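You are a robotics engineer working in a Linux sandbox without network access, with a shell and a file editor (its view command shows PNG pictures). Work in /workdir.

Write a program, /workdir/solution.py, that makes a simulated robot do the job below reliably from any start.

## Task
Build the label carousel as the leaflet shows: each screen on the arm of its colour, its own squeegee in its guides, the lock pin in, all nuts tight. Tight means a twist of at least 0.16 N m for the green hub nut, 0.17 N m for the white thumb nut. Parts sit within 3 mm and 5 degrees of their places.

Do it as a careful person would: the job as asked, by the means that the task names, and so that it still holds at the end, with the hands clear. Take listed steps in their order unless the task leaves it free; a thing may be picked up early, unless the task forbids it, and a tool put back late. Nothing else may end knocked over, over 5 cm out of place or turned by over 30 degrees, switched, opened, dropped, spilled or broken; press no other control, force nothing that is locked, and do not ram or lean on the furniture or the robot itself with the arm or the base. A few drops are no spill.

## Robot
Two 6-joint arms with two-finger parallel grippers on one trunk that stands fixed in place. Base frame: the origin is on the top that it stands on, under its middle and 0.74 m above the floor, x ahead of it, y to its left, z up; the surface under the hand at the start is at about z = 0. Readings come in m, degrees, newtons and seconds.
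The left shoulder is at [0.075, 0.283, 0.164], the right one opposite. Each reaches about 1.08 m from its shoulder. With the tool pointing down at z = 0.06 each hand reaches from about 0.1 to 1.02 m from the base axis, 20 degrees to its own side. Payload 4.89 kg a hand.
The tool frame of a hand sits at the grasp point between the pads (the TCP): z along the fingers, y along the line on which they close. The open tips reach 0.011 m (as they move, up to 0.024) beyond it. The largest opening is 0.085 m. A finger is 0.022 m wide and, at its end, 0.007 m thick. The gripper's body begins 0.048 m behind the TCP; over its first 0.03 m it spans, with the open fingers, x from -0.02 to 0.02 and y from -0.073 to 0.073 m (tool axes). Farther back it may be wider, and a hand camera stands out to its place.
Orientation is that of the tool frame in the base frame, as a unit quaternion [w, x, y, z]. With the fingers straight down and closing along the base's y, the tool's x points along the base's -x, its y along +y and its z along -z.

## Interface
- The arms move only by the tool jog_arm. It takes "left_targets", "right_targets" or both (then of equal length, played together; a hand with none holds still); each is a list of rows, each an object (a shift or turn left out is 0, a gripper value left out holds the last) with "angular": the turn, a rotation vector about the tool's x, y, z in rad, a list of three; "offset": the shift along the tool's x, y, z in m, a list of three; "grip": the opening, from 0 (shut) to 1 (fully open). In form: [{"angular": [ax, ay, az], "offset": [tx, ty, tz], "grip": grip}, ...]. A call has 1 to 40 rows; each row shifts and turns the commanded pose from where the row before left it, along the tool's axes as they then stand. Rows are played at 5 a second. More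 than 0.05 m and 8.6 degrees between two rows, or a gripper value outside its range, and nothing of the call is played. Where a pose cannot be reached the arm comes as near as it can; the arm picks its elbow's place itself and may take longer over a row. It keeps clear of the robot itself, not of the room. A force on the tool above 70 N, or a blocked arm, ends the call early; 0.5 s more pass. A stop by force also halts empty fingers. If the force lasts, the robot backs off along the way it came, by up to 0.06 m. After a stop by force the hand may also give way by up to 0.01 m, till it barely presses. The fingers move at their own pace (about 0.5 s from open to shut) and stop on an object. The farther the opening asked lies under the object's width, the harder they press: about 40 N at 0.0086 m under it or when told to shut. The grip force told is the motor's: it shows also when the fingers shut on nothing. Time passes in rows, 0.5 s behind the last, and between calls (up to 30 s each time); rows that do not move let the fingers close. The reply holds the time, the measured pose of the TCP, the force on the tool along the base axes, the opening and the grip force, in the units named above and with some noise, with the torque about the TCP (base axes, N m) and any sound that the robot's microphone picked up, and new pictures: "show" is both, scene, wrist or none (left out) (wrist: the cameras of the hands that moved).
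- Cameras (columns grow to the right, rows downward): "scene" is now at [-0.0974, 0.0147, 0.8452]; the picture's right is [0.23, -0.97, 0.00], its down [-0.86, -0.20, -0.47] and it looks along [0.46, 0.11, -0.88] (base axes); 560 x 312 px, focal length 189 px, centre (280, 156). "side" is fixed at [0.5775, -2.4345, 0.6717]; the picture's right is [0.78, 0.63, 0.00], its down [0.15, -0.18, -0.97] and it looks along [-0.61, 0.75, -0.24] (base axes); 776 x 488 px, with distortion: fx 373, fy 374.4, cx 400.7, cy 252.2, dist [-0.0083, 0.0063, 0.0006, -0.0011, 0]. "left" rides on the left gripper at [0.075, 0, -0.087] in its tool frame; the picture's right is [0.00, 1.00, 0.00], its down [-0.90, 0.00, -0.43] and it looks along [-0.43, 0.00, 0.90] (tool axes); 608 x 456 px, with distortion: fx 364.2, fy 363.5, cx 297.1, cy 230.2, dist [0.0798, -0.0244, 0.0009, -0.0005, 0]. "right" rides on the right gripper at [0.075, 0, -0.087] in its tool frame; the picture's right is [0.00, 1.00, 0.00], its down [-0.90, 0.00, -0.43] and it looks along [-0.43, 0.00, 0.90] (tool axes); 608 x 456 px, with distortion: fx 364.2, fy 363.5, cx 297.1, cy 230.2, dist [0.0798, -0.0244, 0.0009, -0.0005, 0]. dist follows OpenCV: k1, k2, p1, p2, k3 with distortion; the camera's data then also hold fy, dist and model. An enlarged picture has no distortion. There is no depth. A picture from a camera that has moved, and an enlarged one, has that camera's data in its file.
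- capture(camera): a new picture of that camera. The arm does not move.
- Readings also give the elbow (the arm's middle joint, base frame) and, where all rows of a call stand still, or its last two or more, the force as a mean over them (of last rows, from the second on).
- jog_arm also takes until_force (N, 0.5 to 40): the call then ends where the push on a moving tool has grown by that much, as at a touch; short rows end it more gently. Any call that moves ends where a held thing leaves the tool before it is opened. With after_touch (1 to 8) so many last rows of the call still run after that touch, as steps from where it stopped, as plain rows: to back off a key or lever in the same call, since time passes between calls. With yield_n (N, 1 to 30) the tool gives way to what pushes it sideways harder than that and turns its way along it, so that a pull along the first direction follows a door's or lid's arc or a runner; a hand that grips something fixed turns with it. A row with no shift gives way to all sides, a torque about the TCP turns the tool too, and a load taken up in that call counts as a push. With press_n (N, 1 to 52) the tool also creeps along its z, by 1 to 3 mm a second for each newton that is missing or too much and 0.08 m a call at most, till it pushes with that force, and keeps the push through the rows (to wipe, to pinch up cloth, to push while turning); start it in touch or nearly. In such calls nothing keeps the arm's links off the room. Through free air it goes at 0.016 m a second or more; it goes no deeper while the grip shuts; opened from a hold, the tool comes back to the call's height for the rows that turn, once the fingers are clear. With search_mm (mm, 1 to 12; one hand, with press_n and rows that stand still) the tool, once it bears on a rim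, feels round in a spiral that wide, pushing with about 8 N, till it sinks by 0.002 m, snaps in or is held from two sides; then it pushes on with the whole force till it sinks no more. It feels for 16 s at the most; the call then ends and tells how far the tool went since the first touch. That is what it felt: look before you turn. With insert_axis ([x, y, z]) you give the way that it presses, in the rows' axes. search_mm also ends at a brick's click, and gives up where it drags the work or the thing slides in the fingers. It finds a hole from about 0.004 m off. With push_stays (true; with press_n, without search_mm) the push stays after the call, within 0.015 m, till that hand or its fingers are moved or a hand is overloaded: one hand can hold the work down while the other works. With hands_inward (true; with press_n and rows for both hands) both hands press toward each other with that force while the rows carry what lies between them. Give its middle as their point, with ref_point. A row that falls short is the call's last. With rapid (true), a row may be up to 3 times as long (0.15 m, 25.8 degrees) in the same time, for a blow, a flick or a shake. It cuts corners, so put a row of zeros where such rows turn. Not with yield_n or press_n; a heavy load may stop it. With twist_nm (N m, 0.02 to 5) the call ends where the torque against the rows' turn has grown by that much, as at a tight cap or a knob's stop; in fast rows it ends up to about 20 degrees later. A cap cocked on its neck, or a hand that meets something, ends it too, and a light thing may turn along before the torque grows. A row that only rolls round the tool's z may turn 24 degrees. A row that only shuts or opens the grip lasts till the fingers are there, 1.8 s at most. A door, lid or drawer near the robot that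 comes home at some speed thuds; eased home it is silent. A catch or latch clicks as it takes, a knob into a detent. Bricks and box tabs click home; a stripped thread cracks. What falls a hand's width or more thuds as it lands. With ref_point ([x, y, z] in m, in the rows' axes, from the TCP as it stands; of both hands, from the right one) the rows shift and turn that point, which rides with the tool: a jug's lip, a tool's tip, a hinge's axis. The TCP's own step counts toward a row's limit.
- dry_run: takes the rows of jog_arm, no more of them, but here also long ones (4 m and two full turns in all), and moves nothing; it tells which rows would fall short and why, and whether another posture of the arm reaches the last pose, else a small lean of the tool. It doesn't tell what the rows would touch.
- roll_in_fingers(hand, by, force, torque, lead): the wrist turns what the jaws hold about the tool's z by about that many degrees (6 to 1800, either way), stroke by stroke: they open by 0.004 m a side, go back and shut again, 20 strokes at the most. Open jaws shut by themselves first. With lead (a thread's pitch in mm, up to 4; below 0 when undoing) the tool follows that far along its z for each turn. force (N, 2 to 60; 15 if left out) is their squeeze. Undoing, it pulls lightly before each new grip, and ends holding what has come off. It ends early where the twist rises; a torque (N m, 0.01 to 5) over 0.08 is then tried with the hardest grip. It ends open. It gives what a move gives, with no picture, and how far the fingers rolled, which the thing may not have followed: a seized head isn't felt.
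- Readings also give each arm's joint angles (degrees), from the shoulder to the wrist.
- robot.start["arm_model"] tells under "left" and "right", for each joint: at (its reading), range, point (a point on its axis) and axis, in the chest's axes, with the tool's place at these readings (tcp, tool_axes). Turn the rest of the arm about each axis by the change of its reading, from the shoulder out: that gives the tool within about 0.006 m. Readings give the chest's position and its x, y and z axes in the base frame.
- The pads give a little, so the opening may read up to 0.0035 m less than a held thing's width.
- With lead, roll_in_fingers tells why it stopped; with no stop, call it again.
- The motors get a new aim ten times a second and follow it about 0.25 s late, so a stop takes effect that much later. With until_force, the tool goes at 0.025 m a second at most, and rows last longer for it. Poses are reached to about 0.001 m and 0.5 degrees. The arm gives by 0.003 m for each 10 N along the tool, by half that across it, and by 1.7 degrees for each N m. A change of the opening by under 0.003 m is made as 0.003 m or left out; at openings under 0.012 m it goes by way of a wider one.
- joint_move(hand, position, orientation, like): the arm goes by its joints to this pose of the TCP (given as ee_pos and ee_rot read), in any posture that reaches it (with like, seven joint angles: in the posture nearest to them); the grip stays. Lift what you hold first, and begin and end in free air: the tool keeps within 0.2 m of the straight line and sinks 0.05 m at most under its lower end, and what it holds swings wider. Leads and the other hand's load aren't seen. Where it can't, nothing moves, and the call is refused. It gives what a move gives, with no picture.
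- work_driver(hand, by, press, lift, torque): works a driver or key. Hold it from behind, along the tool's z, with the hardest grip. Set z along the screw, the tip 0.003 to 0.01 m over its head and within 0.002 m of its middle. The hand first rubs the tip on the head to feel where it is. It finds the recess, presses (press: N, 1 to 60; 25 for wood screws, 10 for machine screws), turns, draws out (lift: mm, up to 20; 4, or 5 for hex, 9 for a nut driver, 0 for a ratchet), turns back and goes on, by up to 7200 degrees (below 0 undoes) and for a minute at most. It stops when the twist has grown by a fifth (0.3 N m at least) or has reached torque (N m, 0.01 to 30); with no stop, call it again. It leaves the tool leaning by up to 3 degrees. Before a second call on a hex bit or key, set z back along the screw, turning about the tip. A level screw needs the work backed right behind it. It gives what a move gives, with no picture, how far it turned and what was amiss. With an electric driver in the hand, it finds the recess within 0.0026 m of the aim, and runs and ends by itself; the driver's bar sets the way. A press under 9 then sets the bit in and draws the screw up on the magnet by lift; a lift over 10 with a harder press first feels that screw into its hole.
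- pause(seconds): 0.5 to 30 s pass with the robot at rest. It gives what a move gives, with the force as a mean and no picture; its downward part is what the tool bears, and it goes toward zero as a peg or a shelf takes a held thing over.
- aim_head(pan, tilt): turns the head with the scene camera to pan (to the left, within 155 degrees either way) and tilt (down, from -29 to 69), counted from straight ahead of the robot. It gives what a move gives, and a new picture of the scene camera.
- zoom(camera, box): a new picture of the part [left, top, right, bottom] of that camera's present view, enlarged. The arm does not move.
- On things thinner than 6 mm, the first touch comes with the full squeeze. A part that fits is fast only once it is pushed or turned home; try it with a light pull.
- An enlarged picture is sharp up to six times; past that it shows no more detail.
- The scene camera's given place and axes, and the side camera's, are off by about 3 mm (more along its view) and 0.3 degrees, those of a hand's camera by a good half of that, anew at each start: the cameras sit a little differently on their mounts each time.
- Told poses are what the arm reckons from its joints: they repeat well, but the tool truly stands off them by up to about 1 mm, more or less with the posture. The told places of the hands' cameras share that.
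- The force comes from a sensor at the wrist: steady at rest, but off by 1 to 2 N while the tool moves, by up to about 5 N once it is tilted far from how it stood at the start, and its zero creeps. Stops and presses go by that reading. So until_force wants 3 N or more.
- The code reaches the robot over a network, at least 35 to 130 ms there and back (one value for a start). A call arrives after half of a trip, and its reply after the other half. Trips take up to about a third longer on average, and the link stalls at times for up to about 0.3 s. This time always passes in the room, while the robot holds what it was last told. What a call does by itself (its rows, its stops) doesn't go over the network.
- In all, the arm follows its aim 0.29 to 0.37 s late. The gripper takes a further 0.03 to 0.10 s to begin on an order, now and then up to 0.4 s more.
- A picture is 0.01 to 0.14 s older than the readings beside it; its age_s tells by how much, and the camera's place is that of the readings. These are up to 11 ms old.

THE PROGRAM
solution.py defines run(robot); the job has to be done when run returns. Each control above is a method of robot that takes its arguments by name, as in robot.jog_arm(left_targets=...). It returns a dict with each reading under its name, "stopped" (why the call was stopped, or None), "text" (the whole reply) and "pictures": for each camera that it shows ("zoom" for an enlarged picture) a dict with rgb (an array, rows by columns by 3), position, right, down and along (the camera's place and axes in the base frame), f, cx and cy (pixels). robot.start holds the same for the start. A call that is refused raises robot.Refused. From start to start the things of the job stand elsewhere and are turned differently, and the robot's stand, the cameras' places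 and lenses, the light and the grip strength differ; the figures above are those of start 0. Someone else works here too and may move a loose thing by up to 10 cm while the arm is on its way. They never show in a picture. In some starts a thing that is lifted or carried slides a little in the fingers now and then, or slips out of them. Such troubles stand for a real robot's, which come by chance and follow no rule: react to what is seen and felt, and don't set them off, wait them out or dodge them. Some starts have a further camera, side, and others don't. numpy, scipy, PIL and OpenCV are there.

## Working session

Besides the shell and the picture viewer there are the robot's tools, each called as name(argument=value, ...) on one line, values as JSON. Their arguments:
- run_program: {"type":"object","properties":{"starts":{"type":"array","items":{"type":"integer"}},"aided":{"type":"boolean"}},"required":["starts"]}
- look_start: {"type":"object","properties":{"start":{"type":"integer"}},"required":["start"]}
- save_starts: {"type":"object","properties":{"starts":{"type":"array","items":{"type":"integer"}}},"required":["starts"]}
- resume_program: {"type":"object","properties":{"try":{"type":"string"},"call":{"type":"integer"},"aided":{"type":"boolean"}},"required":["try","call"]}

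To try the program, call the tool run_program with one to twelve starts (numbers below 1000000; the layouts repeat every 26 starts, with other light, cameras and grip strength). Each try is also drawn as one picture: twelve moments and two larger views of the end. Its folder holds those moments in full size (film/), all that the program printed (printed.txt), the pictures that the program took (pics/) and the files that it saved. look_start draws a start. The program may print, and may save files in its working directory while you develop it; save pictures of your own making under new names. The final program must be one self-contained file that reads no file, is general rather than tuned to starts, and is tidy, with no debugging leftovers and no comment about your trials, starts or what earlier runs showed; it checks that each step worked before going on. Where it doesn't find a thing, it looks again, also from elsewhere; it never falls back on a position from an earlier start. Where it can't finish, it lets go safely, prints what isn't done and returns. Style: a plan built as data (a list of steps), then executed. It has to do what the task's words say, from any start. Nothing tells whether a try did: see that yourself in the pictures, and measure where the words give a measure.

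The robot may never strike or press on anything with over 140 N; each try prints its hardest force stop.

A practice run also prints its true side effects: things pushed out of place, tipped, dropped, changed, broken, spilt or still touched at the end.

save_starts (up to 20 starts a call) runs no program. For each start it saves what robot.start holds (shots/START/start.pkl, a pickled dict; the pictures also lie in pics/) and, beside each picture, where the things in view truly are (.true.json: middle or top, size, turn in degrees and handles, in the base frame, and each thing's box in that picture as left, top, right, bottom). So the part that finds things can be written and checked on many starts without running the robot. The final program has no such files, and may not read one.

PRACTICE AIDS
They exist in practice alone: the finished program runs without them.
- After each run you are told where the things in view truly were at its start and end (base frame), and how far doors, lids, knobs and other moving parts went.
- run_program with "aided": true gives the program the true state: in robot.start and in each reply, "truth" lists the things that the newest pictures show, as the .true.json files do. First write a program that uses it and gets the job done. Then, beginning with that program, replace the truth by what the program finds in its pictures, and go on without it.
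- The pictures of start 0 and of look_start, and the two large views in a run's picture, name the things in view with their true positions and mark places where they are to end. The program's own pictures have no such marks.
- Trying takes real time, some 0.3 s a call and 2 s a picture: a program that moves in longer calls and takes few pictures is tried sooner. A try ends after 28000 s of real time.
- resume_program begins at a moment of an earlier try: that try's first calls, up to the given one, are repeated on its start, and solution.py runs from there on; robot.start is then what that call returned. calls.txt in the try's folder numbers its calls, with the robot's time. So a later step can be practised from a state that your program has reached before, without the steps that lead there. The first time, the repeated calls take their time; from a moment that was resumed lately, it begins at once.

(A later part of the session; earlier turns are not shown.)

```bash
cd /workdir && cat src/20_arm.py src/30_vision.py src/35_find.py
```

```text
# ---------------------------------------------------------------- the arms' geometry

UPPER_ARM, FOREARM, SHOULDER_SIDE, WRIST_SIDE, WRIST_OUT, TOOL = 0.425, 0.392, 0.138, 0.134, 0.1, 0.242
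FULL_OPENING = 0.085
LINK_RADII = np.array([0.06, 0.052, 0.058, 0.042, 0.042, 0.042, 0.04])
LINK_BALLS = [(link, t) for link, count in enumerate((5, 15, 5, 15, 6, 6, 7)) for t in np.linspace(0, 1, count)]
ROBOT_FRAME = [
    *(Shape([disc(60, side * 420, 77, 0, 40), disc(60, side * 420, 68, 0, 232)]) for side in (-1, 1)),  # the feet
    Shape([disc(0, 0, 52, 0, 90), box(-120, 76, -29, 29, 78, 108)]),  # the trunk
    Shape([disc(-13 * k, 0, 28, 108 + 55 * k, 165 + 55 * k) for k in range(12)]  # the slanting mast with the head
          + [box(-190, -50, -70, 70, 770, 920)])]
POINTING_DOWN = turn("y", np.pi)
CAMERA = shift(0.075, 0, -0.087) @ turn("y", -25.5 * DEG) @ turn("z", np.pi / 2)  # in the tool's frame


def tip_reach(opening):
    """How far the finger tips reach beyond the TCP; they swing forward as they shut."""
    return np.sqrt(0.0575 ** 2 - (opening / 2 - 0.0055) ** 2) - 0.0333


def finger_shape(opening):
    """The fingers as they block the hand camera's view, in the tool's frame."""
    w, tip = opening / 2 / MM, tip_reach(opening) / MM
    return Shape([box(-x, x, side * (w + y0), side * (w + y1), tip - z0, tip - z1) for side in (-1, 1)
                  for x, y0, y1, z0, z1 in ((12.2, -1.2, 8.5, 39, -1.2), (9, 7, 15, 45, 5), (16, -1, 35, 60, 38))])


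def hand_balls(opening):
    """Rows of centre, radius and wanted clearance that cover the hand, in the tool's frame."""
    opening = min(opening, FULL_OPENING)
    w, tip = opening / 2 / MM, tip_reach(opening) / MM
    half = [(x, w + 3.5, tip - z, 3.7, 0.6) for x in (-7.5, -2.5, 2.5, 7.5) for z in (4, 9, 15, 21, 27, 33)]
    half += [(x, w + y, tip, 0, 0.6) for x in (-11, 0, 11) for y in (0, 7)]
    half += [(x, w + 10, tip - z, 3.8, 1) for x in (-4, 4) for z in range(10, 41, 6)]
    half += [(x, w + y, tip - 49, 9, 3) for x in (-6, 6) for y in (7, 16, 25)]
    half += [(x, w + 25 + t * (36 - w), tip - 49 - t * (tip + 30), 13, 4) for x in (-7, 7) for t in (0.3, 0.65, 1)]
    half += [(0, 20, -68, 22, 4), (0, 30, -88, 22, 4), (-43, 8, -91, 17, 4), (-43, 8, -110, 17, 4)]
    rows = half + [(x, -y, z, r, c) for x, y, z, r, c in half]
    rows += [(0, 0, -118, 42, 4), (0, 0, -145, 40, 4), (52, 0, -115, 10, 4), (82, 0, -99, 24, 4)]
    return np.array(rows) * MM


def load_balls(shape, pose):
    """The same for a thing that is held at the given pose in the tool's frame."""
    points = [rim(s, s.centre[2] + sign * s.half[2], 15 * MM)[0][::2 if s.round else 1]
              for s in shape.bodies if s.half.max() > 5 * MM for sign in (-1, 1)]
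    points = apply(pose, np.vstack(points))
    points = points[::len(points) // 120 + 1]
    return np.c_[points, np.tile([0, -0.5 * MM], (len(points), 1))]


def segment_distances(points, ends):
    """Distances (poses, segments, points) from points (poses, points, 3) to segments (poses, segments, 2, 3)."""
    start, way = ends[:, :, 0], ends[:, :, 1] - ends[:, :, 0]
    columns, length = points.transpose(0, 2, 1), norm(way)[..., None]
    along = (way @ columns - (way * start).sum(-1)[..., None]) / length
    squared = norm(points)[:, None] ** 2 - 2 * start @ columns + norm(start)[..., None] ** 2
    return np.sqrt(np.abs(squared - along ** 2 + (along - np.clip(along, 0, length)) ** 2))


class Chain:
    """Kinematics of one arm, elbow up and wrist outward.  The right arm mirrors the left."""

    def __init__(self, model, chest):
        foot = np.add(model["point"][0], chest)
        self.mirror = np.array([1.0, np.sign(foot[1]), 1.0])
        self.foot = foot * self.mirror
        self.low, self.high = np.delete(model["range"], 2, axis=0).T * DEG + [[4 * DEG], [-4 * DEG]]
        self.low[[2, 4]] = 14 * DEG, 20 * DEG  # keep away from the stretched elbow and wrist
        self.high[4] = 160 * DEG
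        self.refused = []  # postures that the robot has said it cannot take

    @staticmethod
    def _plane(heading):
        c, s, zero = np.cos(heading), np.sin(heading), np.zeros_like(heading)
        return np.stack([c, s, zero], -1), np.stack([-s, c, zero], -1)

    def forward(self, joints):
        """The links' end points (n, 7, 2, 3) and the tool's poses (n, 4, 4)."""
        q = np.atleast_2d(joints).T[..., None]
        out, side = self._plane(-q[0, :, 0])
        upper, fore, pitch = (np.sin(a) * out + np.cos(a) * UP for a in (q[1], q[1] + q[2], q[1] + q[2] - q[3]))
        ahead = np.cross(side, pitch)
        shoulder = self.foot - SHOULDER_SIDE * side
        elbow = shoulder + UPPER_ARM * upper
        bend = elbow + 0.131 * side
        wrist = bend + FOREARM * fore
        knuckle = wrist - 0.127 * side
        centre = knuckle + WRIST_OUT * ahead
        z = -np.sin(q[4]) * pitch - np.cos(q[4]) * side
        x = -np.cos(q[5]) * ahead + np.sin(q[5]) * np.cross(z, ahead)
        links = np.stack([self.foot - 0.04 * side, shoulder - 0.02 * side, shoulder, elbow,
                          elbow - 0.015 * side, bend - 0.01 * side, bend, wrist, wrist + 0.02 * side, knuckle,
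                          knuckle - 0.015 * ahead, centre, centre - 0.02 * z, centre + 0.09 * z], 1)
        tools = np.tile(np.eye(4), (len(z), 1, 1))
        x, z = x * self.mirror, z * self.mirror
        tools[:, :3] = np.stack([x, np.cross(z, x), z, centre * self.mirror + TOOL * z], -1)
        return (links * self.mirror).reshape(-1, 7, 2, 3), tools

    def solve(self, tools):
        """Joint angles (n, 6) for tool poses; not a number where there are none."""
        tools = np.reshape(tools, (-1, 4, 4))
        x, z = tools[:, :3, 0] * self.mirror, tools[:, :3, 2] * self.mirror
        centre = tools[:, :3, 3] * self.mirror - TOOL * z - self.foot
        with np.errstate(invalid="ignore"):
            heading = np.arctan2(centre[:, 1], centre[:, 0]) + np.arcsin(WRIST_SIDE / norm(centre[:, :2]))
            out, side = self._plane(heading)
            pitch = np.arctan2(-(z * out).sum(1), -z[:, 2])
            ahead = np.cos(pitch)[:, None] * out - np.sin(pitch)[:, None] * UP
            wrist = centre - WRIST_OUT * ahead
            r, h = (wrist * out).sum(1), wrist[:, 2]
            elbow = np.arccos((r * r + h * h - UPPER_ARM ** 2 - FOREARM ** 2) / (2 * UPPER_ARM * FOREARM))
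            lift = np.arctan2(r, h) - np.arctan2(FOREARM * np.sin(elbow), UPPER_ARM + FOREARM * np.cos(elbow))
            swing = np.arccos(-(z * side).sum(1))
        roll = np.arctan2((np.cross(ahead, x) * z).sum(1), -(ahead * x).sum(1))
        return np.c_[-wrap(heading), lift, elbow, lift + elbow - pitch, swing, roll]

    def margin(self, joints):
        """By what angle postures lie within the joints' ranges, with the wrist well ahead of the foot."""
        q = np.atleast_2d(joints)
        ahead = (UPPER_ARM * np.sin(q[:, 1]) + FOREARM * np.sin(q[:, 1] + q[:, 2])
                 + WRIST_OUT * np.cos(q[:, 1] + q[:, 2] - q[:, 3]))
        refused = [np.abs((q - posture) * [1, 1, 1, 0.6, 0.6, 0.2]).max(1) - 5 * DEG for posture in self.refused]
        return np.column_stack([q - self.low, self.high - q, (ahead - 0.06) / UPPER_ARM, *refused]).min(1)


# ---------------------------------------------------------------- clearance and paths

PLENTY = 0.04  # clearance beyond which nothing is measured
LINK_CLEARANCE = 8 * MM


class Space:
    """Where one arm can go, with a given hand, among (shape, pose) obstacles and the other arm."""

    def __init__(self, chain, hand, obstacles, other_arm):
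        self.chain, self.hand, self.other_arm = chain, hand, other_arm
        self.obstacles = [(shape, inverse(pose), apply(pose, shape.corners)) for shape, pose in obstacles]
        self.link, self.along = (np.array(column) for column in zip(*LINK_BALLS))
        self.radii = np.r_[LINK_RADII[self.link] + LINK_CLEARANCE, hand[:, 3] + hand[:, 4]]

    def clearance(self, joints, berth=0.0):
        """Clearance to spare in each posture; the hand keeps a further berth from everything."""
        joints = np.atleast_2d(joints)
        spare = np.nan_to_num(self.chain.margin(joints) * UPPER_ARM, nan=-1.0)
        allowed = np.flatnonzero(spare > -PLENTY)
        for first in range(0, len(allowed), 100):
            batch = allowed[first:first + 100]
            spare[batch] = np.minimum(spare[batch], self._clearance(joints[batch], berth))
        return spare

    def _clearance(self, joints, berth):
        links, tools = self.chain.forward(joints)
        t = self.along[:, None]
        points = np.concatenate([links[:, self.link, 0] * (1 - t) + links[:, self.link, 1] * t,
                                 self.hand[:, :3] @ tools[:, :3, :3].transpose(0, 2, 1) + tools[:, None, :3, 3]], 1)
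        link = np.r_[self.link, np.full(len(self.hand), 7)]
        radii = self.radii + berth * (link == 7)
        spare = np.full(points.shape[:2], PLENTY)
        centres = np.ascontiguousarray(np.moveaxis(points, 2, 0))
        low, high = centres - radii - PLENTY, centres + radii + PLENTY
        for shape, back, corners in self.obstacles:
            near = (link > 1) | (shape not in ROBOT_FRAME)
            for axis in range(3):
                near = near & (low[axis] < corners[:, axis].max()) & (high[axis] > corners[:, axis].min())
            if near.any():
                gaps = shape.distance(apply(back, points[near])) - np.broadcast_to(radii, near.shape)[near]
                spare[near] = np.minimum(spare[near], gaps)
        ends, thickness = self.other_arm
        for first, others, sizes in ((0, ends[None], thickness + 35 * MM), (5, links[:, :2], LINK_RADII[:2] + 17 * MM),
                                     (7, links[:, 3:4], LINK_RADII[3:4])):
            chosen = link >= first
            gaps = (segment_distances(points[:, chosen], others) - sizes[:, None]).min(1) - self.radii[chosen]
            spare[:, chosen] = np.minimum(spare[:, chosen], gaps - 6 * MM * (link[chosen] == 7))
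        return spare.min(1)

    def clear_lines(self, starts, ends, count, least=0.0):
        """Which straight moves of the tool keep more than the least clearance at so many points."""
        starts, ends = np.broadcast_arrays(np.reshape(starts, (-1, 4, 4)), np.reshape(ends, (-1, 4, 4)))
        first = self.chain.solve(starts)
        clear = self.clearance(first) > least
        for t in np.linspace(1, 0, count, endpoint=False):
            if clear.any():
                joints = self.chain.solve(starts[clear] * (1 - t) + ends[clear] * t)
                clear[clear] = (np.abs(joints - first[clear]).max(1) < 70 * DEG) & (self.clearance(joints) > least)
        return clear

    def passable(self, a, b, berth):
        """Whether the joints can go straight from a to b."""
        count = int(np.abs((b - a) * [1, 1, 1, 0.6, 0.6, 0.3]).max() / (1.5 * DEG)) + 2
        between = np.linspace(a, b, count)
        return all((self.clearance(part, berth) > 0).all() for part in (between[2::5], between))

    def path(self, start, goal, berth=10 * MM):
        """Postures that lead from start to goal by straight moves of the joints, or None."""
        if self.passable(start, goal, berth):
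            return [start, goal]
        random = np.random.default_rng(0)
        trees = [[(start, None)], [(goal, None)]]
        low = np.maximum(np.minimum(start, goal) - 50 * DEG, self.chain.low)
        high = np.minimum(np.maximum(start, goal) + 50 * DEG, self.chain.high)
        for attempt in range(400):
            here, there = trees[attempt % 2], trees[1 - attempt % 2]
            aim = random.uniform(low, high)
            if not self._grow(here, aim, berth, 1):
                continue
            if self._grow(there, here[-1][0], berth, 20) and np.allclose(there[-1][0], here[-1][0]):
                return self._shorten(self._branch(trees[0])[::-1] + self._branch(trees[1])[1:], berth)
        return None

    def _grow(self, tree, aim, berth, strides):
        """Extend a search tree from its nearest node toward aim; tell whether it grew."""
        node, size = int(np.argmin([norm(q - aim) for q, _ in tree])), len(tree)
        for _ in range(strides):
            q = tree[node][0]
            further = q + (aim - q) * min(1.0, 30 * DEG / max(norm(aim - q), 1e-9))
            if not self.passable(q, further, berth):
                break
            tree.append((further, node))
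            node = len(tree) - 1
            if np.allclose(further, aim):
                break
        return len(tree) > size

    @staticmethod
    def _branch(tree):
        postures, node = [], len(tree) - 1
        while node is not None:
            posture, node = tree[node]
            postures.append(posture)
        return postures

    def _shorten(self, postures, berth):
        kept, i = [postures[0]], 0
        while i < len(postures) - 1:
            i = next(j for j in range(len(postures) - 1, i, -1)
                     if j == i + 1 or self.passable(postures[i], postures[j], berth))
            kept.append(postures[i])
        return kept


# ---------------------------------------------------------------- measuring by edges

class View:
    """A picture without distortion and the pose of the camera that took it."""

    def __init__(self, picture, mount=np.eye(4)):
        self.rgb, self.f = picture["rgb"], picture["f"]
        self.centre = np.array([picture["cx"], picture["cy"]], float)
        self.size = np.array(self.rgb.shape[1::-1])
        self.told = shift(*picture["position"])
        axes = np.c_[picture["right"], picture["down"], picture["along"]]
        self.told[:3, :3] = Rotation.from_matrix(axes).as_matrix()
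        self.pose = self.told @ mount
        self.tone = cv2.GaussianBlur(np.sqrt(self.rgb.astype(np.float32) / 255 + 0.02), (0, 0), 0.8)
        self.blockers = []

    @property
    def eye(self):
        return self.pose[:3, 3]

    def project(self, points):
        """Pixels and depths of points."""
        local = apply(inverse(self.pose), points)
        depth = np.maximum(local[..., 2], 1e-3)
        return local[..., :2] / depth[..., None] * self.f + self.centre, depth

    def sample(self, image, pixels):
        pixels = pixels.astype(np.float32)
        return cv2.remap(image, pixels[..., 0], pixels[..., 1], cv2.INTER_LINEAR,
                         borderMode=cv2.BORDER_REPLICATE)

    def sees(self, points, others=(), border=4):
        """Which points are in the picture and hidden by none of the (shape, pose) others."""
        pixels, _ = self.project(points)
        seen = ((pixels > border) & (pixels < self.size - 1 - border)).all(-1)
        for shape, pose in (*self.blockers, *others):
            if seen.any():
                back = inverse(pose)
                seen[seen] = ~shape.hides(apply(back, self.eye), apply(back, points[seen]))
        return seen


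Matches = namedtuple("Matches", "points normals gaps weights trust numbers pixel")


def match_edges(view, shape, pose, reach, others=()):
    """Look across each visible edge of the shape, up to reach, for the edge in the picture.

    Each match says how far (gaps) a model point is from the found edge, along a normal.
    """
    rows = shape.edges(apply(inverse(pose), view.eye))
    points, tangents = apply(pose, rows[:, :3]), rows[:, 3:6] @ pose[:3, :3].T
    rays = unit(points - view.eye)
    normals = np.cross(rays, tangents)
    keep = (norm(normals) > 0.25) & view.sees(points, others)
    if keep.sum() < 8:
        return None
    rows, points, normals, rays = rows[keep], points[keep], unit(normals[keep]), rays[keep]
    pixel = float(np.median(view.project(points)[1])) / view.f
    step = max(0.5 * pixel, reach / 25)
    count = int(np.ceil(max(reach, 2 * pixel) / step))
    across = np.arange(-count - 2, count + 3) * step
    along = np.cross(normals, rays) * max(pixel, 0.25 * MM)
    profile = sum(view.sample(view.tone, view.project(
        (points + k * along)[:, None] + across[:, None] * normals[:, None])[0]) for k in (-1, 0, 1)) / 3
    slope = norm(profile[:, 2:] - profile[:, :-2]) * pixel / (2 * step)
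    left, middle, right = slope[:, :-2], slope[:, 1:-1], slope[:, 2:]
    places = across[2:-2]
    merit = np.where((middle >= left) & (middle > right), np.sqrt(middle), 0)
    best = (merit * np.exp(-(places / (count * step)) ** 2)).argmax(1)
    left, middle, right, merit = (a[np.arange(len(best)), best] for a in (left, middle, right, merit))
    bend = np.minimum(left - 2 * middle + right, -1e-9)
    gaps = places[best] + step * np.clip(0.5 * (left - right) / bend, -0.5, 0.5)
    weights = np.clip((merit ** 2 - 0.004) / 0.016, 0, 1)
    return Matches(points, normals, gaps, weights, rows[:, 6], rows[:, 7].astype(int), pixel)


def inliers(matches, width):
    """Robust weights: one for a match that fits, zero beyond the width."""
    width = max(width, 1.5 * matches.pixel)
    return matches.weights * np.clip(1 - (matches.gaps / width) ** 2, 0, 1) ** 2


def leverage(matches, frame):
    """How the gaps close under a small twist of the given frame."""
    arms = np.cross(matches.points - frame[:3, 3], matches.normals)
    return np.c_[matches.normals @ frame[:3, :3], arms @ frame[:3, :3]]


Fit = namedtuple("Fit", "pose score count")
STANDING = np.array([10 * MM, 10 * MM, 0.3 * MM, 0.15 * DEG, 0.15 * DEG, 15 * DEG])  # how far a pose may be off


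def narrowing(reach):
    """Search widths for the rounds of a fit."""
    return np.geomspace(reach, 0.5 * MM, 8)


def add_evidence(normal, matches, jacobian, reach):
    """Add a picture's matches to the normal equations, kept as one wide matrix."""
    weights = inliers(matches, 1.5 * reach) * matches.trust / max(0.7 * MM, 2 * matches.pixel) ** 2
    normal += (jacobian * weights[:, None]).T @ np.c_[jacobian, matches.gaps]


def agreement(views, shape, pose, others=()):
    """The share of the shape's visible edges that the pictures confirm, and how many those are."""
    found = [m for m in (match_edges(view, shape, pose, MM, others) for view in views) if m]
    confirmed = sum(inliers(m, max(0.8 * MM, 2 * m.pixel)) @ m.trust for m in found)
    return Fit(pose, confirmed / sum(m.trust.sum() for m in found) if found else 0.0, confirmed)


def fit(views, shape, pose, reach, spread=STANDING, frame=None, others=()):
    """Move a shape until its edges meet those in the pictures; it may twist by about spread in the frame."""
    frame = shift(*apply(pose, shape.middle)) if frame is None else frame
    within, moved = inverse(frame) @ pose, np.zeros(6)
    for width in narrowing(reach):
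        normal = np.c_[np.diag(spread ** -2), -moved * spread ** -2]
        for view in views:
            matches = match_edges(view, shape, frame @ twist(moved) @ within, width, others)
            if matches:
                add_evidence(normal, matches, leverage(matches, frame @ twist(moved)), width)
        moved += np.linalg.solve(normal[:, :6], normal[:, 6])
    return agreement(views, shape, frame @ twist(moved) @ within, others)


def best_fit(views, shape, pose, spread=STANDING, frame=None, others=()):
    """Fit a shape from its supposed pose and, while the match is poor, from poses round that."""
    frame = shift(*apply(pose, shape.middle)) if frame is None else frame
    best = fit(views, shape, pose, 2.5 * MM, spread, frame, others)
    steps = np.r_[[4 * MM] * 3, [min(3.5 * MM / shape.radius, 12 * DEG)] * 3]
    for times, axis in itertools.product((1, -1, 2, -2, 3, -3), range(6)):
        if best.score > 0.8:
            break
        if abs(times) * steps[axis] < 2.5 * spread[axis]:
            start = frame @ twist(np.eye(6)[axis] * times * steps) @ inverse(frame) @ pose
            found = fit(views, shape, start, 2.5 * MM, spread, frame, others)
            if found.score > best.score + 0.02 and found.count > best.count:
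                best = found
    return best


def calibrate(views, shape, pose, guess):
    """From views of one standing thing, find how the camera truly sits on its mount."""
    spread, moved = np.r_[[2 * MM] * 3, [0.25 * DEG] * 3, STANDING], np.r_[guess, np.zeros(10)]
    for width in np.repeat(narrowing(3 * MM), 2):
        normal = np.c_[np.diag(spread ** -2), -moved * spread ** -2]
        frame = pose @ twist(moved[6:])
        for view in views:
            view.pose = view.told @ twist(moved[:6])
            matches = match_edges(view, shape, frame, width)
            if matches:
                add_evidence(normal, matches, np.c_[-leverage(matches, view.pose), leverage(matches, frame)], width)
        moved += np.linalg.solve(normal[:, :12], normal[:, 12])
    return twist(moved[:6]), agreement(views, shape, pose @ twist(moved[6:]))


# ---------------------------------------------------------------- finding things

# For each colour: log(red / green), log(blue / green) and log(brightness), then how far each may be off.
PALETTE = {"white": (0.02, -0.1, 5.2, 0.15, 0.18, 0.5), "metal": (0.02, -0.16, 4.6, 0.15, 0.2, 0.6),
           "slate": (-0.03, -0.04, 4.3, 0.15, 0.22, 0.6), "black": (0.03, -0.1, 3.65, 0.17, 0.22, 0.5),
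           "yellow": (0.19, -1.3, 4.55, 0.16, 0.7, 0.5), "red": (0.95, -0.2, 4.1, 0.4, 0.25, 0.5),
           "blue": (-0.37, 0.42, 4.25, 0.25, 0.27, 0.5), "green": (-0.55, -0.5, 4.1, 0.3, 0.3, 0.5),
           "orange": (0.53, -0.8, 4.3, 0.2, 0.5, 0.5), "wood": (0.2, -0.42, 4.7, 0.15, 0.22, 0.5),
           "brass": (0.22, -0.95, 4.3, 0.2, 0.65, 1.0), "dark": (0.2, -0.5, 3.2, 0.6, 0.9, 1.1)}


def tints(samples):
    """The colour of picture samples (..., samples, 3) in the terms of the palette."""
    red, green, blue = np.moveaxis(np.log(np.median(samples, -2) + 8.0), -1, 0)
    return np.stack([red - green, blue - green, (red + green + blue) / 3], -1)


def colour_error(view, shape, pose, others=()):
    """How unlike the shape's colours the picture is, whatever the light; up to 1 is a match."""
    seen = {}
    for colour, points in shape.paint.items():
        points = apply(pose, points)
        points = points[view.sees(points, others)]
        if len(points) > 3:
            seen[colour] = tints(view.sample(view.rgb, view.project(points[None])[0])[0])
    if shape.solids[0].colour not in seen:
        return np.inf
    expected = np.array([PALETTE[colour] for colour in seen])
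    errors = np.array(list(seen.values())) - expected[:, :3]
    errors[:, 2] -= np.average(errors[:, 2], weights=expected[:, 5] ** -2)
    return float(np.abs(errors / expected[:, 3:]).max())


def hue_errors(view, shape, poses):
    """How unlike the shape's first colour the picture is, for each of many poses."""
    colour = shape.solids[0].colour
    points, expected = shape.paint[colour], np.array(PALETTE[colour])
    points = points[::len(points) // 15 + 1] @ poses[:, :3, :3].transpose(0, 2, 1) + poses[:, None, :3, 3]
    return np.abs((tints(view.sample(view.rgb, view.project(points)[0])) - expected[:3]) / expected[3:])[:, :2].max(1)


def edge_field(view, corner, size, cell, level):
    """The picture laid on a level plane, as edge directions (doubled angles) of about unit strength."""
    plane = np.array([[cell, 0, corner[0]], [0, cell, corner[1]], [0, 0, level], [0, 0, 1]])
    lens = np.array([[view.f, 0, view.centre[0]], [0, view.f, view.centre[1]], [0, 0, 1]])
    warp = lens @ (inverse(view.pose) @ plane)[:3]
    pixel = (view.eye[2] - level) / view.f
    tone = cv2.GaussianBlur(view.tone, (0, 0), max(0.3, 0.5 * cell / pixel))
    laid = cv2.warpPerspective(tone, warp, size, flags=cv2.INTER_LINEAR | cv2.WARP_INVERSE_MAP,
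                               borderValue=(np.nan,) * 3)
    slope = np.nan_to_num(cv2.Sobel(laid, -1, 1, 0, scale=1 / 8) + 1j * cv2.Sobel(laid, -1, 0, 1, scale=1 / 8))
    return ((slope ** 2).sum(-1) / ((np.abs(slope) ** 2).sum(-1) + 0.02 ** 2)).astype(np.complex64)


def candidates(view, shape, rest, low, high, count):
    """The poses between low and high in which the resting shape's outline and colour show best."""
    rows = shape.edges(apply(inverse(rest.pose), 50 * UP))
    points, tangents = apply(rest.pose, rows[:, :3]), rows[:, 3:6] @ rest.pose[:3, :3].T
    keep = np.abs(points[:, 2] - rest.level) < 7.5 * MM
    middle = complex(*apply(rest.pose, shape.middle)[:2])
    places = points[keep, :2] @ [1, 1j] - middle
    normals = -(tangents[keep, :2] @ [1, 1j]) ** 2 * np.sqrt(rows[keep, 6])
    extent = np.abs(places).max()
    cell = np.clip(extent / 16, 0.9 * MM, 2.6 * MM)
    corner = low - extent
    size = [fft.next_fast_len(int(length / cell) + 2) for length in high - low + 2 * extent]
    spectrum = fft.fft2(edge_field(view, corner, size, cell, rest.level))
    turns = int(2 * np.pi * extent / (1.7 * cell) / rest.symmetry) if rest.symmetry else 1
    peaks = []
    for yaw in np.arange(turns) * 2 * np.pi / turns / max(rest.symmetry, 1):
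        turned = places * np.exp(1j * yaw) / cell
        template = np.zeros(size[::-1], np.complex64)
        np.add.at(template, (np.rint(turned.imag).astype(int), np.rint(turned.real).astype(int)),
                  normals * np.exp(2j * yaw) / np.abs(normals).sum())
        scores = np.ascontiguousarray(fft.ifft2(spectrum * fft.fft2(template).conj()).real)
        ys, xs = np.nonzero((scores > 0.2) & (scores == cv2.dilate(scores, np.ones((7, 7)))))
        peaks += [(scores[y, x], complex(*corner) + complex(x, y) * cell, yaw) for y, x in zip(ys, xs)]
    peaks = sorted((peak for peak in peaks if low[0] <= peak[1].real <= high[0] and low[1] <= peak[1].imag <= high[1]),
                   key=lambda peak: -peak[0])[:3000]
    if not peaks:
        return []
    centred = shift(-middle.real, -middle.imag) @ rest.pose
    poses = np.array([flat(place.real, place.imag, yaw) @ centred for _, place, yaw in peaks])
    best = []
    for i in np.argsort(0.15 * np.maximum(hue_errors(view, shape, poses), 0.8) - [peak[0] for peak in peaks]):
        if len(best) < count and all(abs(peaks[i][1] - peaks[k][1]) > 0.5 * extent
                                     or abs(wrap(peaks[i][2] - peaks[k][2])) > 40 * DEG for k in best):
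            best.append(i)
    return poses[best]
```

```bash
cd /workdir && cat src/40_hands.py src/50_scene.py
```

```text
# ---------------------------------------------------------------- driving an arm

STRIDE, SWING = 0.04, 7.5 * DEG  # the most that the tool moves and turns in a row


def line(start, goal, stride=STRIDE):
    """Poses, a row apart, on the straight way from start to goal."""
    way, rotation = goal[:3, 3] - start[:3, 3], untwist(inverse(start) @ goal)[3:]
    count = int(max(norm(way) / stride, norm(rotation) / (SWING * min(1.0, stride / (10 * MM))))) + 1
    return [shift(*t * way) @ start @ twist(np.r_[0, 0, 0, t * rotation]) for t in np.arange(1, count + 1) / count]


class Arm:
    """One arm with its hand and its camera."""

    def __init__(self, robot, side):
        self.robot, self.side = robot, side
        self.chain = Chain(robot.start["arm_model"][side], robot.start["chest position"])
        self.blank = View(robot.start["pictures"][side])
        self.mount = None  # the camera's true pose in its told one, once that is measured
        self.load, self.load_pose = None, None  # the part in the hand, and its pose in the tool's frame
        self.width = None  # of the load, between the pads
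        self._read(robot.start)

    def _read(self, reply):
        w, x, y, z = reply[f"{self.side}_ee_rot"]
        self.pose = shift(*reply[f"{self.side}_ee_pos"])
        self.pose[:3, :3] = Rotation.from_quat([x, y, z, w]).as_matrix()
        self.joints = np.delete(reply[f"{self.side}_joint angles"], 2) * DEG
        self.opening = min(reply[f"{self.side}_opening"], FULL_OPENING)
        self.force, self.moment = (np.array(reply[f"{self.side}_{name}"]) for name in ("ft_force", "moment"))
        return reply

    def jog(self, rows, **options):
        """Play rows; tell why they were stopped, if they were."""
        for first in range(0, len(rows), 40):
            reply = self._read(self.robot.jog_arm(**{f"{self.side}_targets": rows[first:first + 40]}, **options))
            if reply["stopped"]:
                return reply["stopped"]
        return None

    def rows(self, poses):
        steps = [untwist(inverse(a) @ b).tolist() for a, b in zip([self.pose, *poses], poses)]
        return [{"offset": step[:3], "angular": step[3:]} for step in steps]

    def follow(self, poses, **options):
        """Move through poses and come to rest."""
        return self.jog(self.rows(poses) + [{}, {}], **options)

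    def accepts(self, poses):
        """Ask the robot whether it can follow poses, and remember where it cannot."""
        poses = poses[::-(len(poses) // 40 + 1)][::-1]
        try:
            text = self.robot.dry_run(**{f"{self.side}_targets": self.rows(poses)})["text"]
        except self.robot.Refused:  # too long a way to be asked about
            return True
        short = re.search(r"fall short: row (\d+(, \d+)*)", text)
        if short:
            self.chain.refused += [*self.chain.solve([poses[int(row) - 1] for row in short[1].split(", ")[:6]])]
        return not short

    def reach(self, poses):
        """Follow poses through free air, and make sure of having arrived."""
        stopped = self.follow(poses)
        if not stopped and 3 * MM < norm(self.pose[:3, 3] - poses[-1][:3, 3]) < 20 * MM:  # it had been bearing a load
            stopped = self.follow(line(self.pose, poses[-1]))
        miss = untwist(inverse(self.pose) @ poses[-1])
        if stopped or norm(miss[:3]) > 6 * MM or norm(miss[3:]) > 3 * DEG:
            raise Trouble(f"the {self.side} arm did not get where it was sent ({stopped or 'out of reach'})")

    def glide(self, goal, stride=STRIDE):
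        self.reach(line(self.pose, goal, stride))

    def settle(self, goal, stride=15 * MM):
        """Glide to a pose and make up for what is left over."""
        self.glide(goal, stride)
        if norm(self.pose[:3, 3] - goal[:3, 3]) > 0.45 * MM:
            self.glide(goal)

    def feel(self, goal, stride, force):
        """Go toward a pose until something pushes back; tell whether it did."""
        return self.follow(line(self.pose, goal, stride), until_force=force) is not None

    def press(self, force, rows, **options):
        """Push straight down for so many rows."""
        self.jog([{}] * rows, press_n=force, insert_axis=(-UP @ self.pose[:3, :3]).tolist(), **options)

    def grip(self, opening):
        self.jog([{"grip": float(np.clip(opening / FULL_OPENING, 0, 1))}])

    def rest(self, seconds=0.5):
        self._read(self.robot.pause(seconds=seconds))

    def spin(self, angle, pitch=0.0, **options):
        """Turn the hand about its axis, along a thread of the given pitch."""
        count = int(abs(angle) / (23 * DEG)) + 1
        row = {"angular": [0, 0, angle / count], "offset": [0, 0, pitch * angle / count / (2 * np.pi)]}
        return self.jog([row] * count + [{}], **options)

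    def roll(self, angle, **options):
        return self._read(self.robot.roll_in_fingers(hand=self.side, by=angle, **options))

    def sweep(self, postures):
        """Tool poses, a row apart, along straight moves of the joints; they pause at each corner."""
        poses = []
        for a, b in zip(postures, postures[1:]):
            tools = self.chain.forward(np.linspace(a, b, 400))[1]
            shifts, turns = (norm(np.diff(part, axis=0).reshape(399, -1)) for part in (tools[:, :3, 3], tools[:, :3, :3]))
            progress = np.cumsum(np.maximum(shifts / STRIDE, turns / np.sqrt(2) / SWING))
            marks = np.linspace(0, progress[-1], int(progress[-1]) + 2)[1:-1]
            poses += [*tools[np.searchsorted(progress, marks)], tools[-1], tools[-1]]
        return poses

    def foresee(self, pose):
        """A view without a picture, as the camera would have it with the tool at this pose."""
        view = copy(self.blank)
        view.pose, view.blockers = pose @ CAMERA, [(finger_shape(self.opening), pose)]
        if self.load:
            view.blockers.append((self.load.shape, pose @ self.load_pose))
        return view

    def look(self, points=None):
        """A picture from the hand's camera: all of it, or enlarged round the given points."""
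        size = self.blank.size
        low, high = np.zeros(2), size
        if points is not None:
            pixels = self.foresee(self.pose).project(points)[0]
            low, high = np.clip(pixels.min(0) - 12, 0, size), np.clip(pixels.max(0) + 12, 0, size)
            span = size * max(((high - low) / size).max(), 1 / 5)
            low = np.clip((low + high - span) / 2, 0, size - span)
            high = low + span
        reply = self.robot.zoom(camera=self.side, box=[int(edge) for edge in (*low, *high)])
        view = View(reply["pictures"]["zoom"], np.eye(4) if self.mount is None else self.mount)
        view.blockers = [(finger_shape(self.opening), self.pose)]
        return view


# ---------------------------------------------------------------- the work place: moving in it, searching it

BERTH = 10 * MM
PARKING = {"left": np.array([80, -3, 24, 21, 90, 0]) * DEG, "right": np.array([-20, -5, 80, 75, 90, -20]) * DEG}


@dataclass(eq=False)
class Part:
    name: str
    pose: np.ndarray
    rest: Rest = None  # how it lies, while it is loose
    step: tuple = None  # the step that has put it on the carousel

    @property
    def shape(self):
        return KINDS[self.name].shape

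    @property
    def middle(self):
        return apply(self.pose, self.shape.middle)

    @property
    def outline(self):
        """Points round the part, with some room to spare."""
        return apply(self.pose, self.shape.corners + 8 * MM * np.sign(self.shape.corners - self.shape.middle))


def aimed(point, distance, heading, lean):
    """The tool's pose in which its camera looks at a point."""
    tool = flat(0, 0, heading) @ POINTING_DOWN @ turn("y", lean)
    return shift(*point - apply(tool @ CAMERA, distance * UP)) @ tool


def around(point, radius):
    """The corners of a flat box round a point."""
    return point + radius * np.array(list(itertools.product((-1, 1), (-1, 1), (-0.3, 0.3))))


def distances(things, points):
    """How far each point is from the nearest of some (shape, pose) things."""
    return np.min([shape.distance(apply(inverse(pose), points)) for shape, pose in things], axis=0)


def overlap(one, another):
    """Whether two parts would be in each other."""
    return any((distances([(a.shape, a.pose)], apply(b.pose, b.shape.centres)) < 2 * MM).any()
               for a, b in ((one, another), (another, one)))


def convincing(view, shape, found, others=()):
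    """Whether a fit shows that the thing is really there."""
    return found.score > 0.62 and found.count > 15 and colour_error(view, shape, found.pose, others) < 1.7


class Scene:
    """What is known of the work place, and the two arms in it."""

    def __init__(self, robot, wanted):
        self.arms = [Arm(robot, "right"), Arm(robot, "left")]
        self.wanted, self.parts, self.room = wanted, [], None
        self.last_seen = None  # where the part that went missing last was

    # ---- getting about

    def surroundings(self):
        """The large things, whose places are known only roughly."""
        room = [] if self.room is None else [(WALLS, self.room)] + [(LEAFLET, self.room @ at) for at in LEAFLETS]
        return [(shape, np.eye(4)) for shape in ROBOT_FRAME] + room

    def fixtures(self):
        return [] if self.room is None else [(shape, self.room) for shape in FIXTURES]

    def things(self, *without):
        """The fixtures and the parts that are in no hand."""
        without += tuple(arm.load for arm in self.arms)
        return self.fixtures() + [(part.shape, part.pose) for part in self.parts if part not in without]

    def other(self, arm):
        return self.arms[1 - self.arms.index(arm)]

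    def space(self, arm, obstacles, opening=None):
        """The arm's space as things stand or, given an opening, with an empty hand and the other arm parked."""
        other = self.other(arm)
        links, tools = other.chain.forward(other.joints if opening is None else PARKING[other.side])
        ends = np.concatenate([links[0], apply(tools[0], [[[0, 0, -0.13], [0, 0, -0.04]]])])
        hand = hand_balls(arm.opening if opening is None else opening)
        if arm.load and opening is None:
            hand = np.vstack([hand, load_balls(arm.load.shape, arm.load_pose)])
        return Space(arm.chain, hand, self.surroundings() + obstacles, (ends, np.r_[LINK_RADII, 0.11]))

    @staticmethod
    def parked(arm):
        return np.abs(arm.joints - PARKING[arm.side]).max() < 5 * DEG

    def park(self, arm):
        if not self.parked(arm):
            self._travel(arm, arm.chain.forward(PARKING[arm.side])[1][0])

    def use(self, arm):
        """Get the other arm out of this one's way."""
        if self.room is not None:
            self.park(self.other(arm))

    def travel(self, arm, goal):
        self.use(arm)
        self._travel(arm, goal)

    def spread(self, arm, opening):
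        """Open or shut an empty hand, after getting it to where there is room for that."""
        self.use(arm)
        if opening > arm.opening + 3 * MM:
            near = self.space(arm, self.things() + [(TABLE, np.eye(4))])
            arm.glide(self._clear_of(arm.pose, near, self.space(arm, self.things() + [(CLUTTER, np.eye(4))], opening)))
        arm.grip(opening)

    def _travel(self, arm, goal):
        """Rise clear of things, cross to above the goal and come down to it."""
        near, far = (self.space(arm, self.things() + [(floor, np.eye(4))]) for floor in (TABLE, CLUTTER))
        for _ in range(6):
            risen, above = (self._clear_of(pose, near, far) for pose in (arm.pose, goal))
            postures = far.path(*arm.chain.solve([risen, above]), BERTH)
            if postures is None:
                break
            poses = line(arm.pose, risen) + [risen] + arm.sweep(postures) + line(above, goal, STRIDE / 2)
            if arm.accepts(poses):
                return arm.reach(poses)
        raise Trouble(f"the {arm.side} arm finds no free way")

    @staticmethod
    def _clear_of(pose, near, far):
        """The nearest pose, straight from the given one, that keeps a berth from everything."""
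        ways = [UP, -pose[:3, 2]] + [unit(np.array([x, y, z])) for z in (2, 0.5, -0.5)
                                     for x, y in itertools.product((-1, 0, 1), repeat=2) if x or y]
        least = max(-PLENTY, min(0.0, near.clearance(near.chain.solve(pose))[0]) - 0.5 * MM)
        for distance in np.arange(0, 0.2, 0.012):
            ends = np.array([shift(*distance * way) @ pose for way in ways])
            ends = ends[far.clearance(far.chain.solve(ends), BERTH) > 0]
            clear = near.clear_lines(pose, ends, int(distance / (8 * MM)) + 1, least)
            if clear.any():
                return ends[clear.argmax()]
        raise Trouble("there is no room for the hand")

    # ---- getting to know the room and the cameras

    def find_room(self):
        """Find the squeegee rack, which tells where the bench's walls and fixtures are."""
        arm = self.arms[0]
        for x, y, heading in ((0.45, 0.0, 0), (0.45, 0.1, -70), (0.4, -0.1, 70), (0.35, 0.05, 0), (0.5, -0.1, 0)):
            self.travel(arm, flat(x, y, heading * DEG, 0.42) @ POINTING_DOWN @ turn("y", 15 * DEG))
            view = arm.look()
            for frame in candidates(view, RACK.shape, RACK.rests[0], np.array([0.2, -0.4]), np.array([0.8, 0.5]), 8):
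                found = fit([view], RACK.shape, frame, 3 * MM)
                if found.score > 0.6 and colour_error(view, RACK.shape, found.pose) < 1.3:
                    self.room = flat(*found.pose[:2, 3], yaw_of(found.pose))
                    return
        raise Trouble("the squeegee rack is not to be seen")

    def calibrate(self, arm):
        """Measure how the camera sits on the hand, by turning the hand over the rack."""
        space, views = self.space(arm, self.things(), FULL_OPENING), []
        self.use(arm)
        for y, z, heading in ((0, 0.26, -90), (0, 0.17, 0), (0.06, 0.26, 0), (0, 0.26, 90), (0, 0.17, 180),
                              (0, 0.17, -90), (0, 0.17, 90)):
            pose = self.room @ flat(0, y, heading * DEG, z) @ POINTING_DOWN
            if len(views) < 5 and space.clearance(arm.chain.solve(pose), BERTH)[0] > 0:
                self.travel(arm, pose)
                views.append(arm.look(apply(self.room, RACK.shape.corners)))
        guesses = np.array([(0, 0), (1, 1), (1, -1), (-1, 1), (-1, -1)]) * 2.5 * MM
        mount, found = max((calibrate(views, RACK.shape, self.room, guess) for guess in guesses),
                           key=lambda result: result[1].score)
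        if len(views) < 3 or found.score < 0.6:
            raise Trouble(f"the {arm.side} camera cannot be checked on the rack")
        arm.mount = mount
        if not self.parts:
            self.room = flat(*found.pose[:2, 3], yaw_of(found.pose))
            self.parts = [Part(f"{solid.colour} squeegee", self.room @ shift(solid.centre[0], 0, 6 * MM),
                               KINDS[f"{solid.colour} squeegee"].rests[0]) for solid in RACK.shape.solids]

    # ---- finding the parts

    def missing(self):
        return self.wanted - Counter(part.name for part in self.parts)

    def forget(self, part, why):
        """Give up what was known of a part, so that it is searched for again."""
        self.parts.remove(part)
        self.last_seen = part.middle * [1, 1, 0]
        raise Trouble(f"the {part.name} {why}")

    def bench(self, spacing, area=BENCH):
        """Points all over the bench where a part could lie."""
        x, y = (np.arange(low + spacing / 2, high, spacing) for low, high in area)
        points = apply(self.room, list(itertools.product(x, y, [8 * MM])))
        return points[distances(self.surroundings(), points) > 0]

    def lookouts(self, cells, distance):
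        """Poses from which a camera overlooks the bench, each with its arm and the cells that it sees."""
        poses = np.array([aimed(point, distance, heading * DEG, lean * DEG) for point in self.bench(0.14)
                          for heading in range(-135, 181, 45) for lean in (24, 4)])
        screens = self.surroundings() + [(part.shape, part.pose) for part in self.parts if part.step]
        for arm in self.arms:
            space = self.space(arm, self.things() + [(CLUTTER, np.eye(4))], FULL_OPENING)
            postures = arm.chain.solve(poses)
            free = space.clearance(postures, BERTH) > 15 * MM
            for links, pose in zip(arm.chain.forward(postures[free])[0], poses[free]):
                camera = pose @ CAMERA
                local = apply(inverse(camera), cells)
                across, down = np.abs(local[:, 0]) / local[:, 2], local[:, 1] / local[:, 2]
                seen = (across < 0.68) & (down > -0.5) & ((down < 0.06) | ((across < 0.2) & (down < 0.45)))
                for shape, at in screens:
                    seen[seen] = ~shape.hides(apply(inverse(at), camera[:3, 3]), apply(inverse(at), cells[seen]))
                sights = cells[seen] + np.linspace(0.2, 0.8, 6)[:, None, None] * (camera[:3, 3] - cells[seen])
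                gaps = segment_distances(sights, np.concatenate([links[:4], space.other_arm[0]])[None])
                seen[seen] = gaps.min((0, 1)) > 0.075
                yield arm, pose, seen

    def search(self):
        """Look over the bench until all parts are found, from other places each time round."""
        for distance in (0.44, 0.3, 0.37):
            if not self.missing():
                return
            cells = self.bench(0.03)
            interest = np.ones(len(cells))
            if self.last_seen is not None:
                interest = 0.02 + np.exp(-(norm(cells - self.last_seen) / 0.12) ** 2)
            arms, poses, seen = zip(*self.lookouts(cells, distance))
            busy = np.array([not self.parked(arm) for arm in arms])
            while self.missing() and (np.array(seen) @ interest).any():
                best = int(np.argmax(np.array(seen) @ interest * np.where(busy, 1, 0.5)))
                arm, busy = arms[best], np.array([arm is arms[best] for arm in arms])
                interest[seen[best]] = 0
                try:
                    self.travel(arm, poses[best])
                except Trouble:
                    continue
                if arm.opening < FULL_OPENING - 5 * MM:
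                    arm.grip(FULL_OPENING)
                self.inspect(arm, arm.look(), apply(self.room, [[*corner, 0] for corner in zip(*BENCH)])[:, :2])
        if self.missing():
            raise Trouble("not to be seen: " + ", ".join(self.missing()))

    def inspect(self, arm, view, area):
        """Look for the missing parts in a picture, and enlarge what looks like one to be sure."""
        guesses, solid = [], self.surroundings() + self.fixtures()[2:]
        for name in self.missing():
            shape = KINDS[name].shape
            for rest in KINDS[name].rests:
                for pose in candidates(view, shape, rest, *area, 14):
                    guess = Part(name, pose, rest)
                    if distances(solid, guess.middle) > -10 * MM and colour_error(view, shape, guess.pose) < 2.2:
                        found = fit([view], shape, guess.pose, 3 * MM)
                        guess.pose, error = found.pose, colour_error(view, shape, found.pose)
                        if found.score > 0.45 and error < 1.8:
                            guesses.append((found.score - 0.2 * error, guess))
        for _, guess in sorted(guesses, key=lambda guess: -guess[0]):
            clashes = [part for part in self.parts if overlap(guess, part)]
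            if guess.name in self.missing() and all(
                    not part.step and part.shape.radius < 0.7 * guess.shape.radius for part in clashes):
                close, others = arm.look(guess.outline), self.things(*clashes)
                found = best_fit([close], guess.shape, guess.pose, others=others)
                if convincing(close, guess.shape, found, others):
                    guess.pose = found.pose
                    self.parts = [part for part in self.parts if part not in clashes] + [guess]
```

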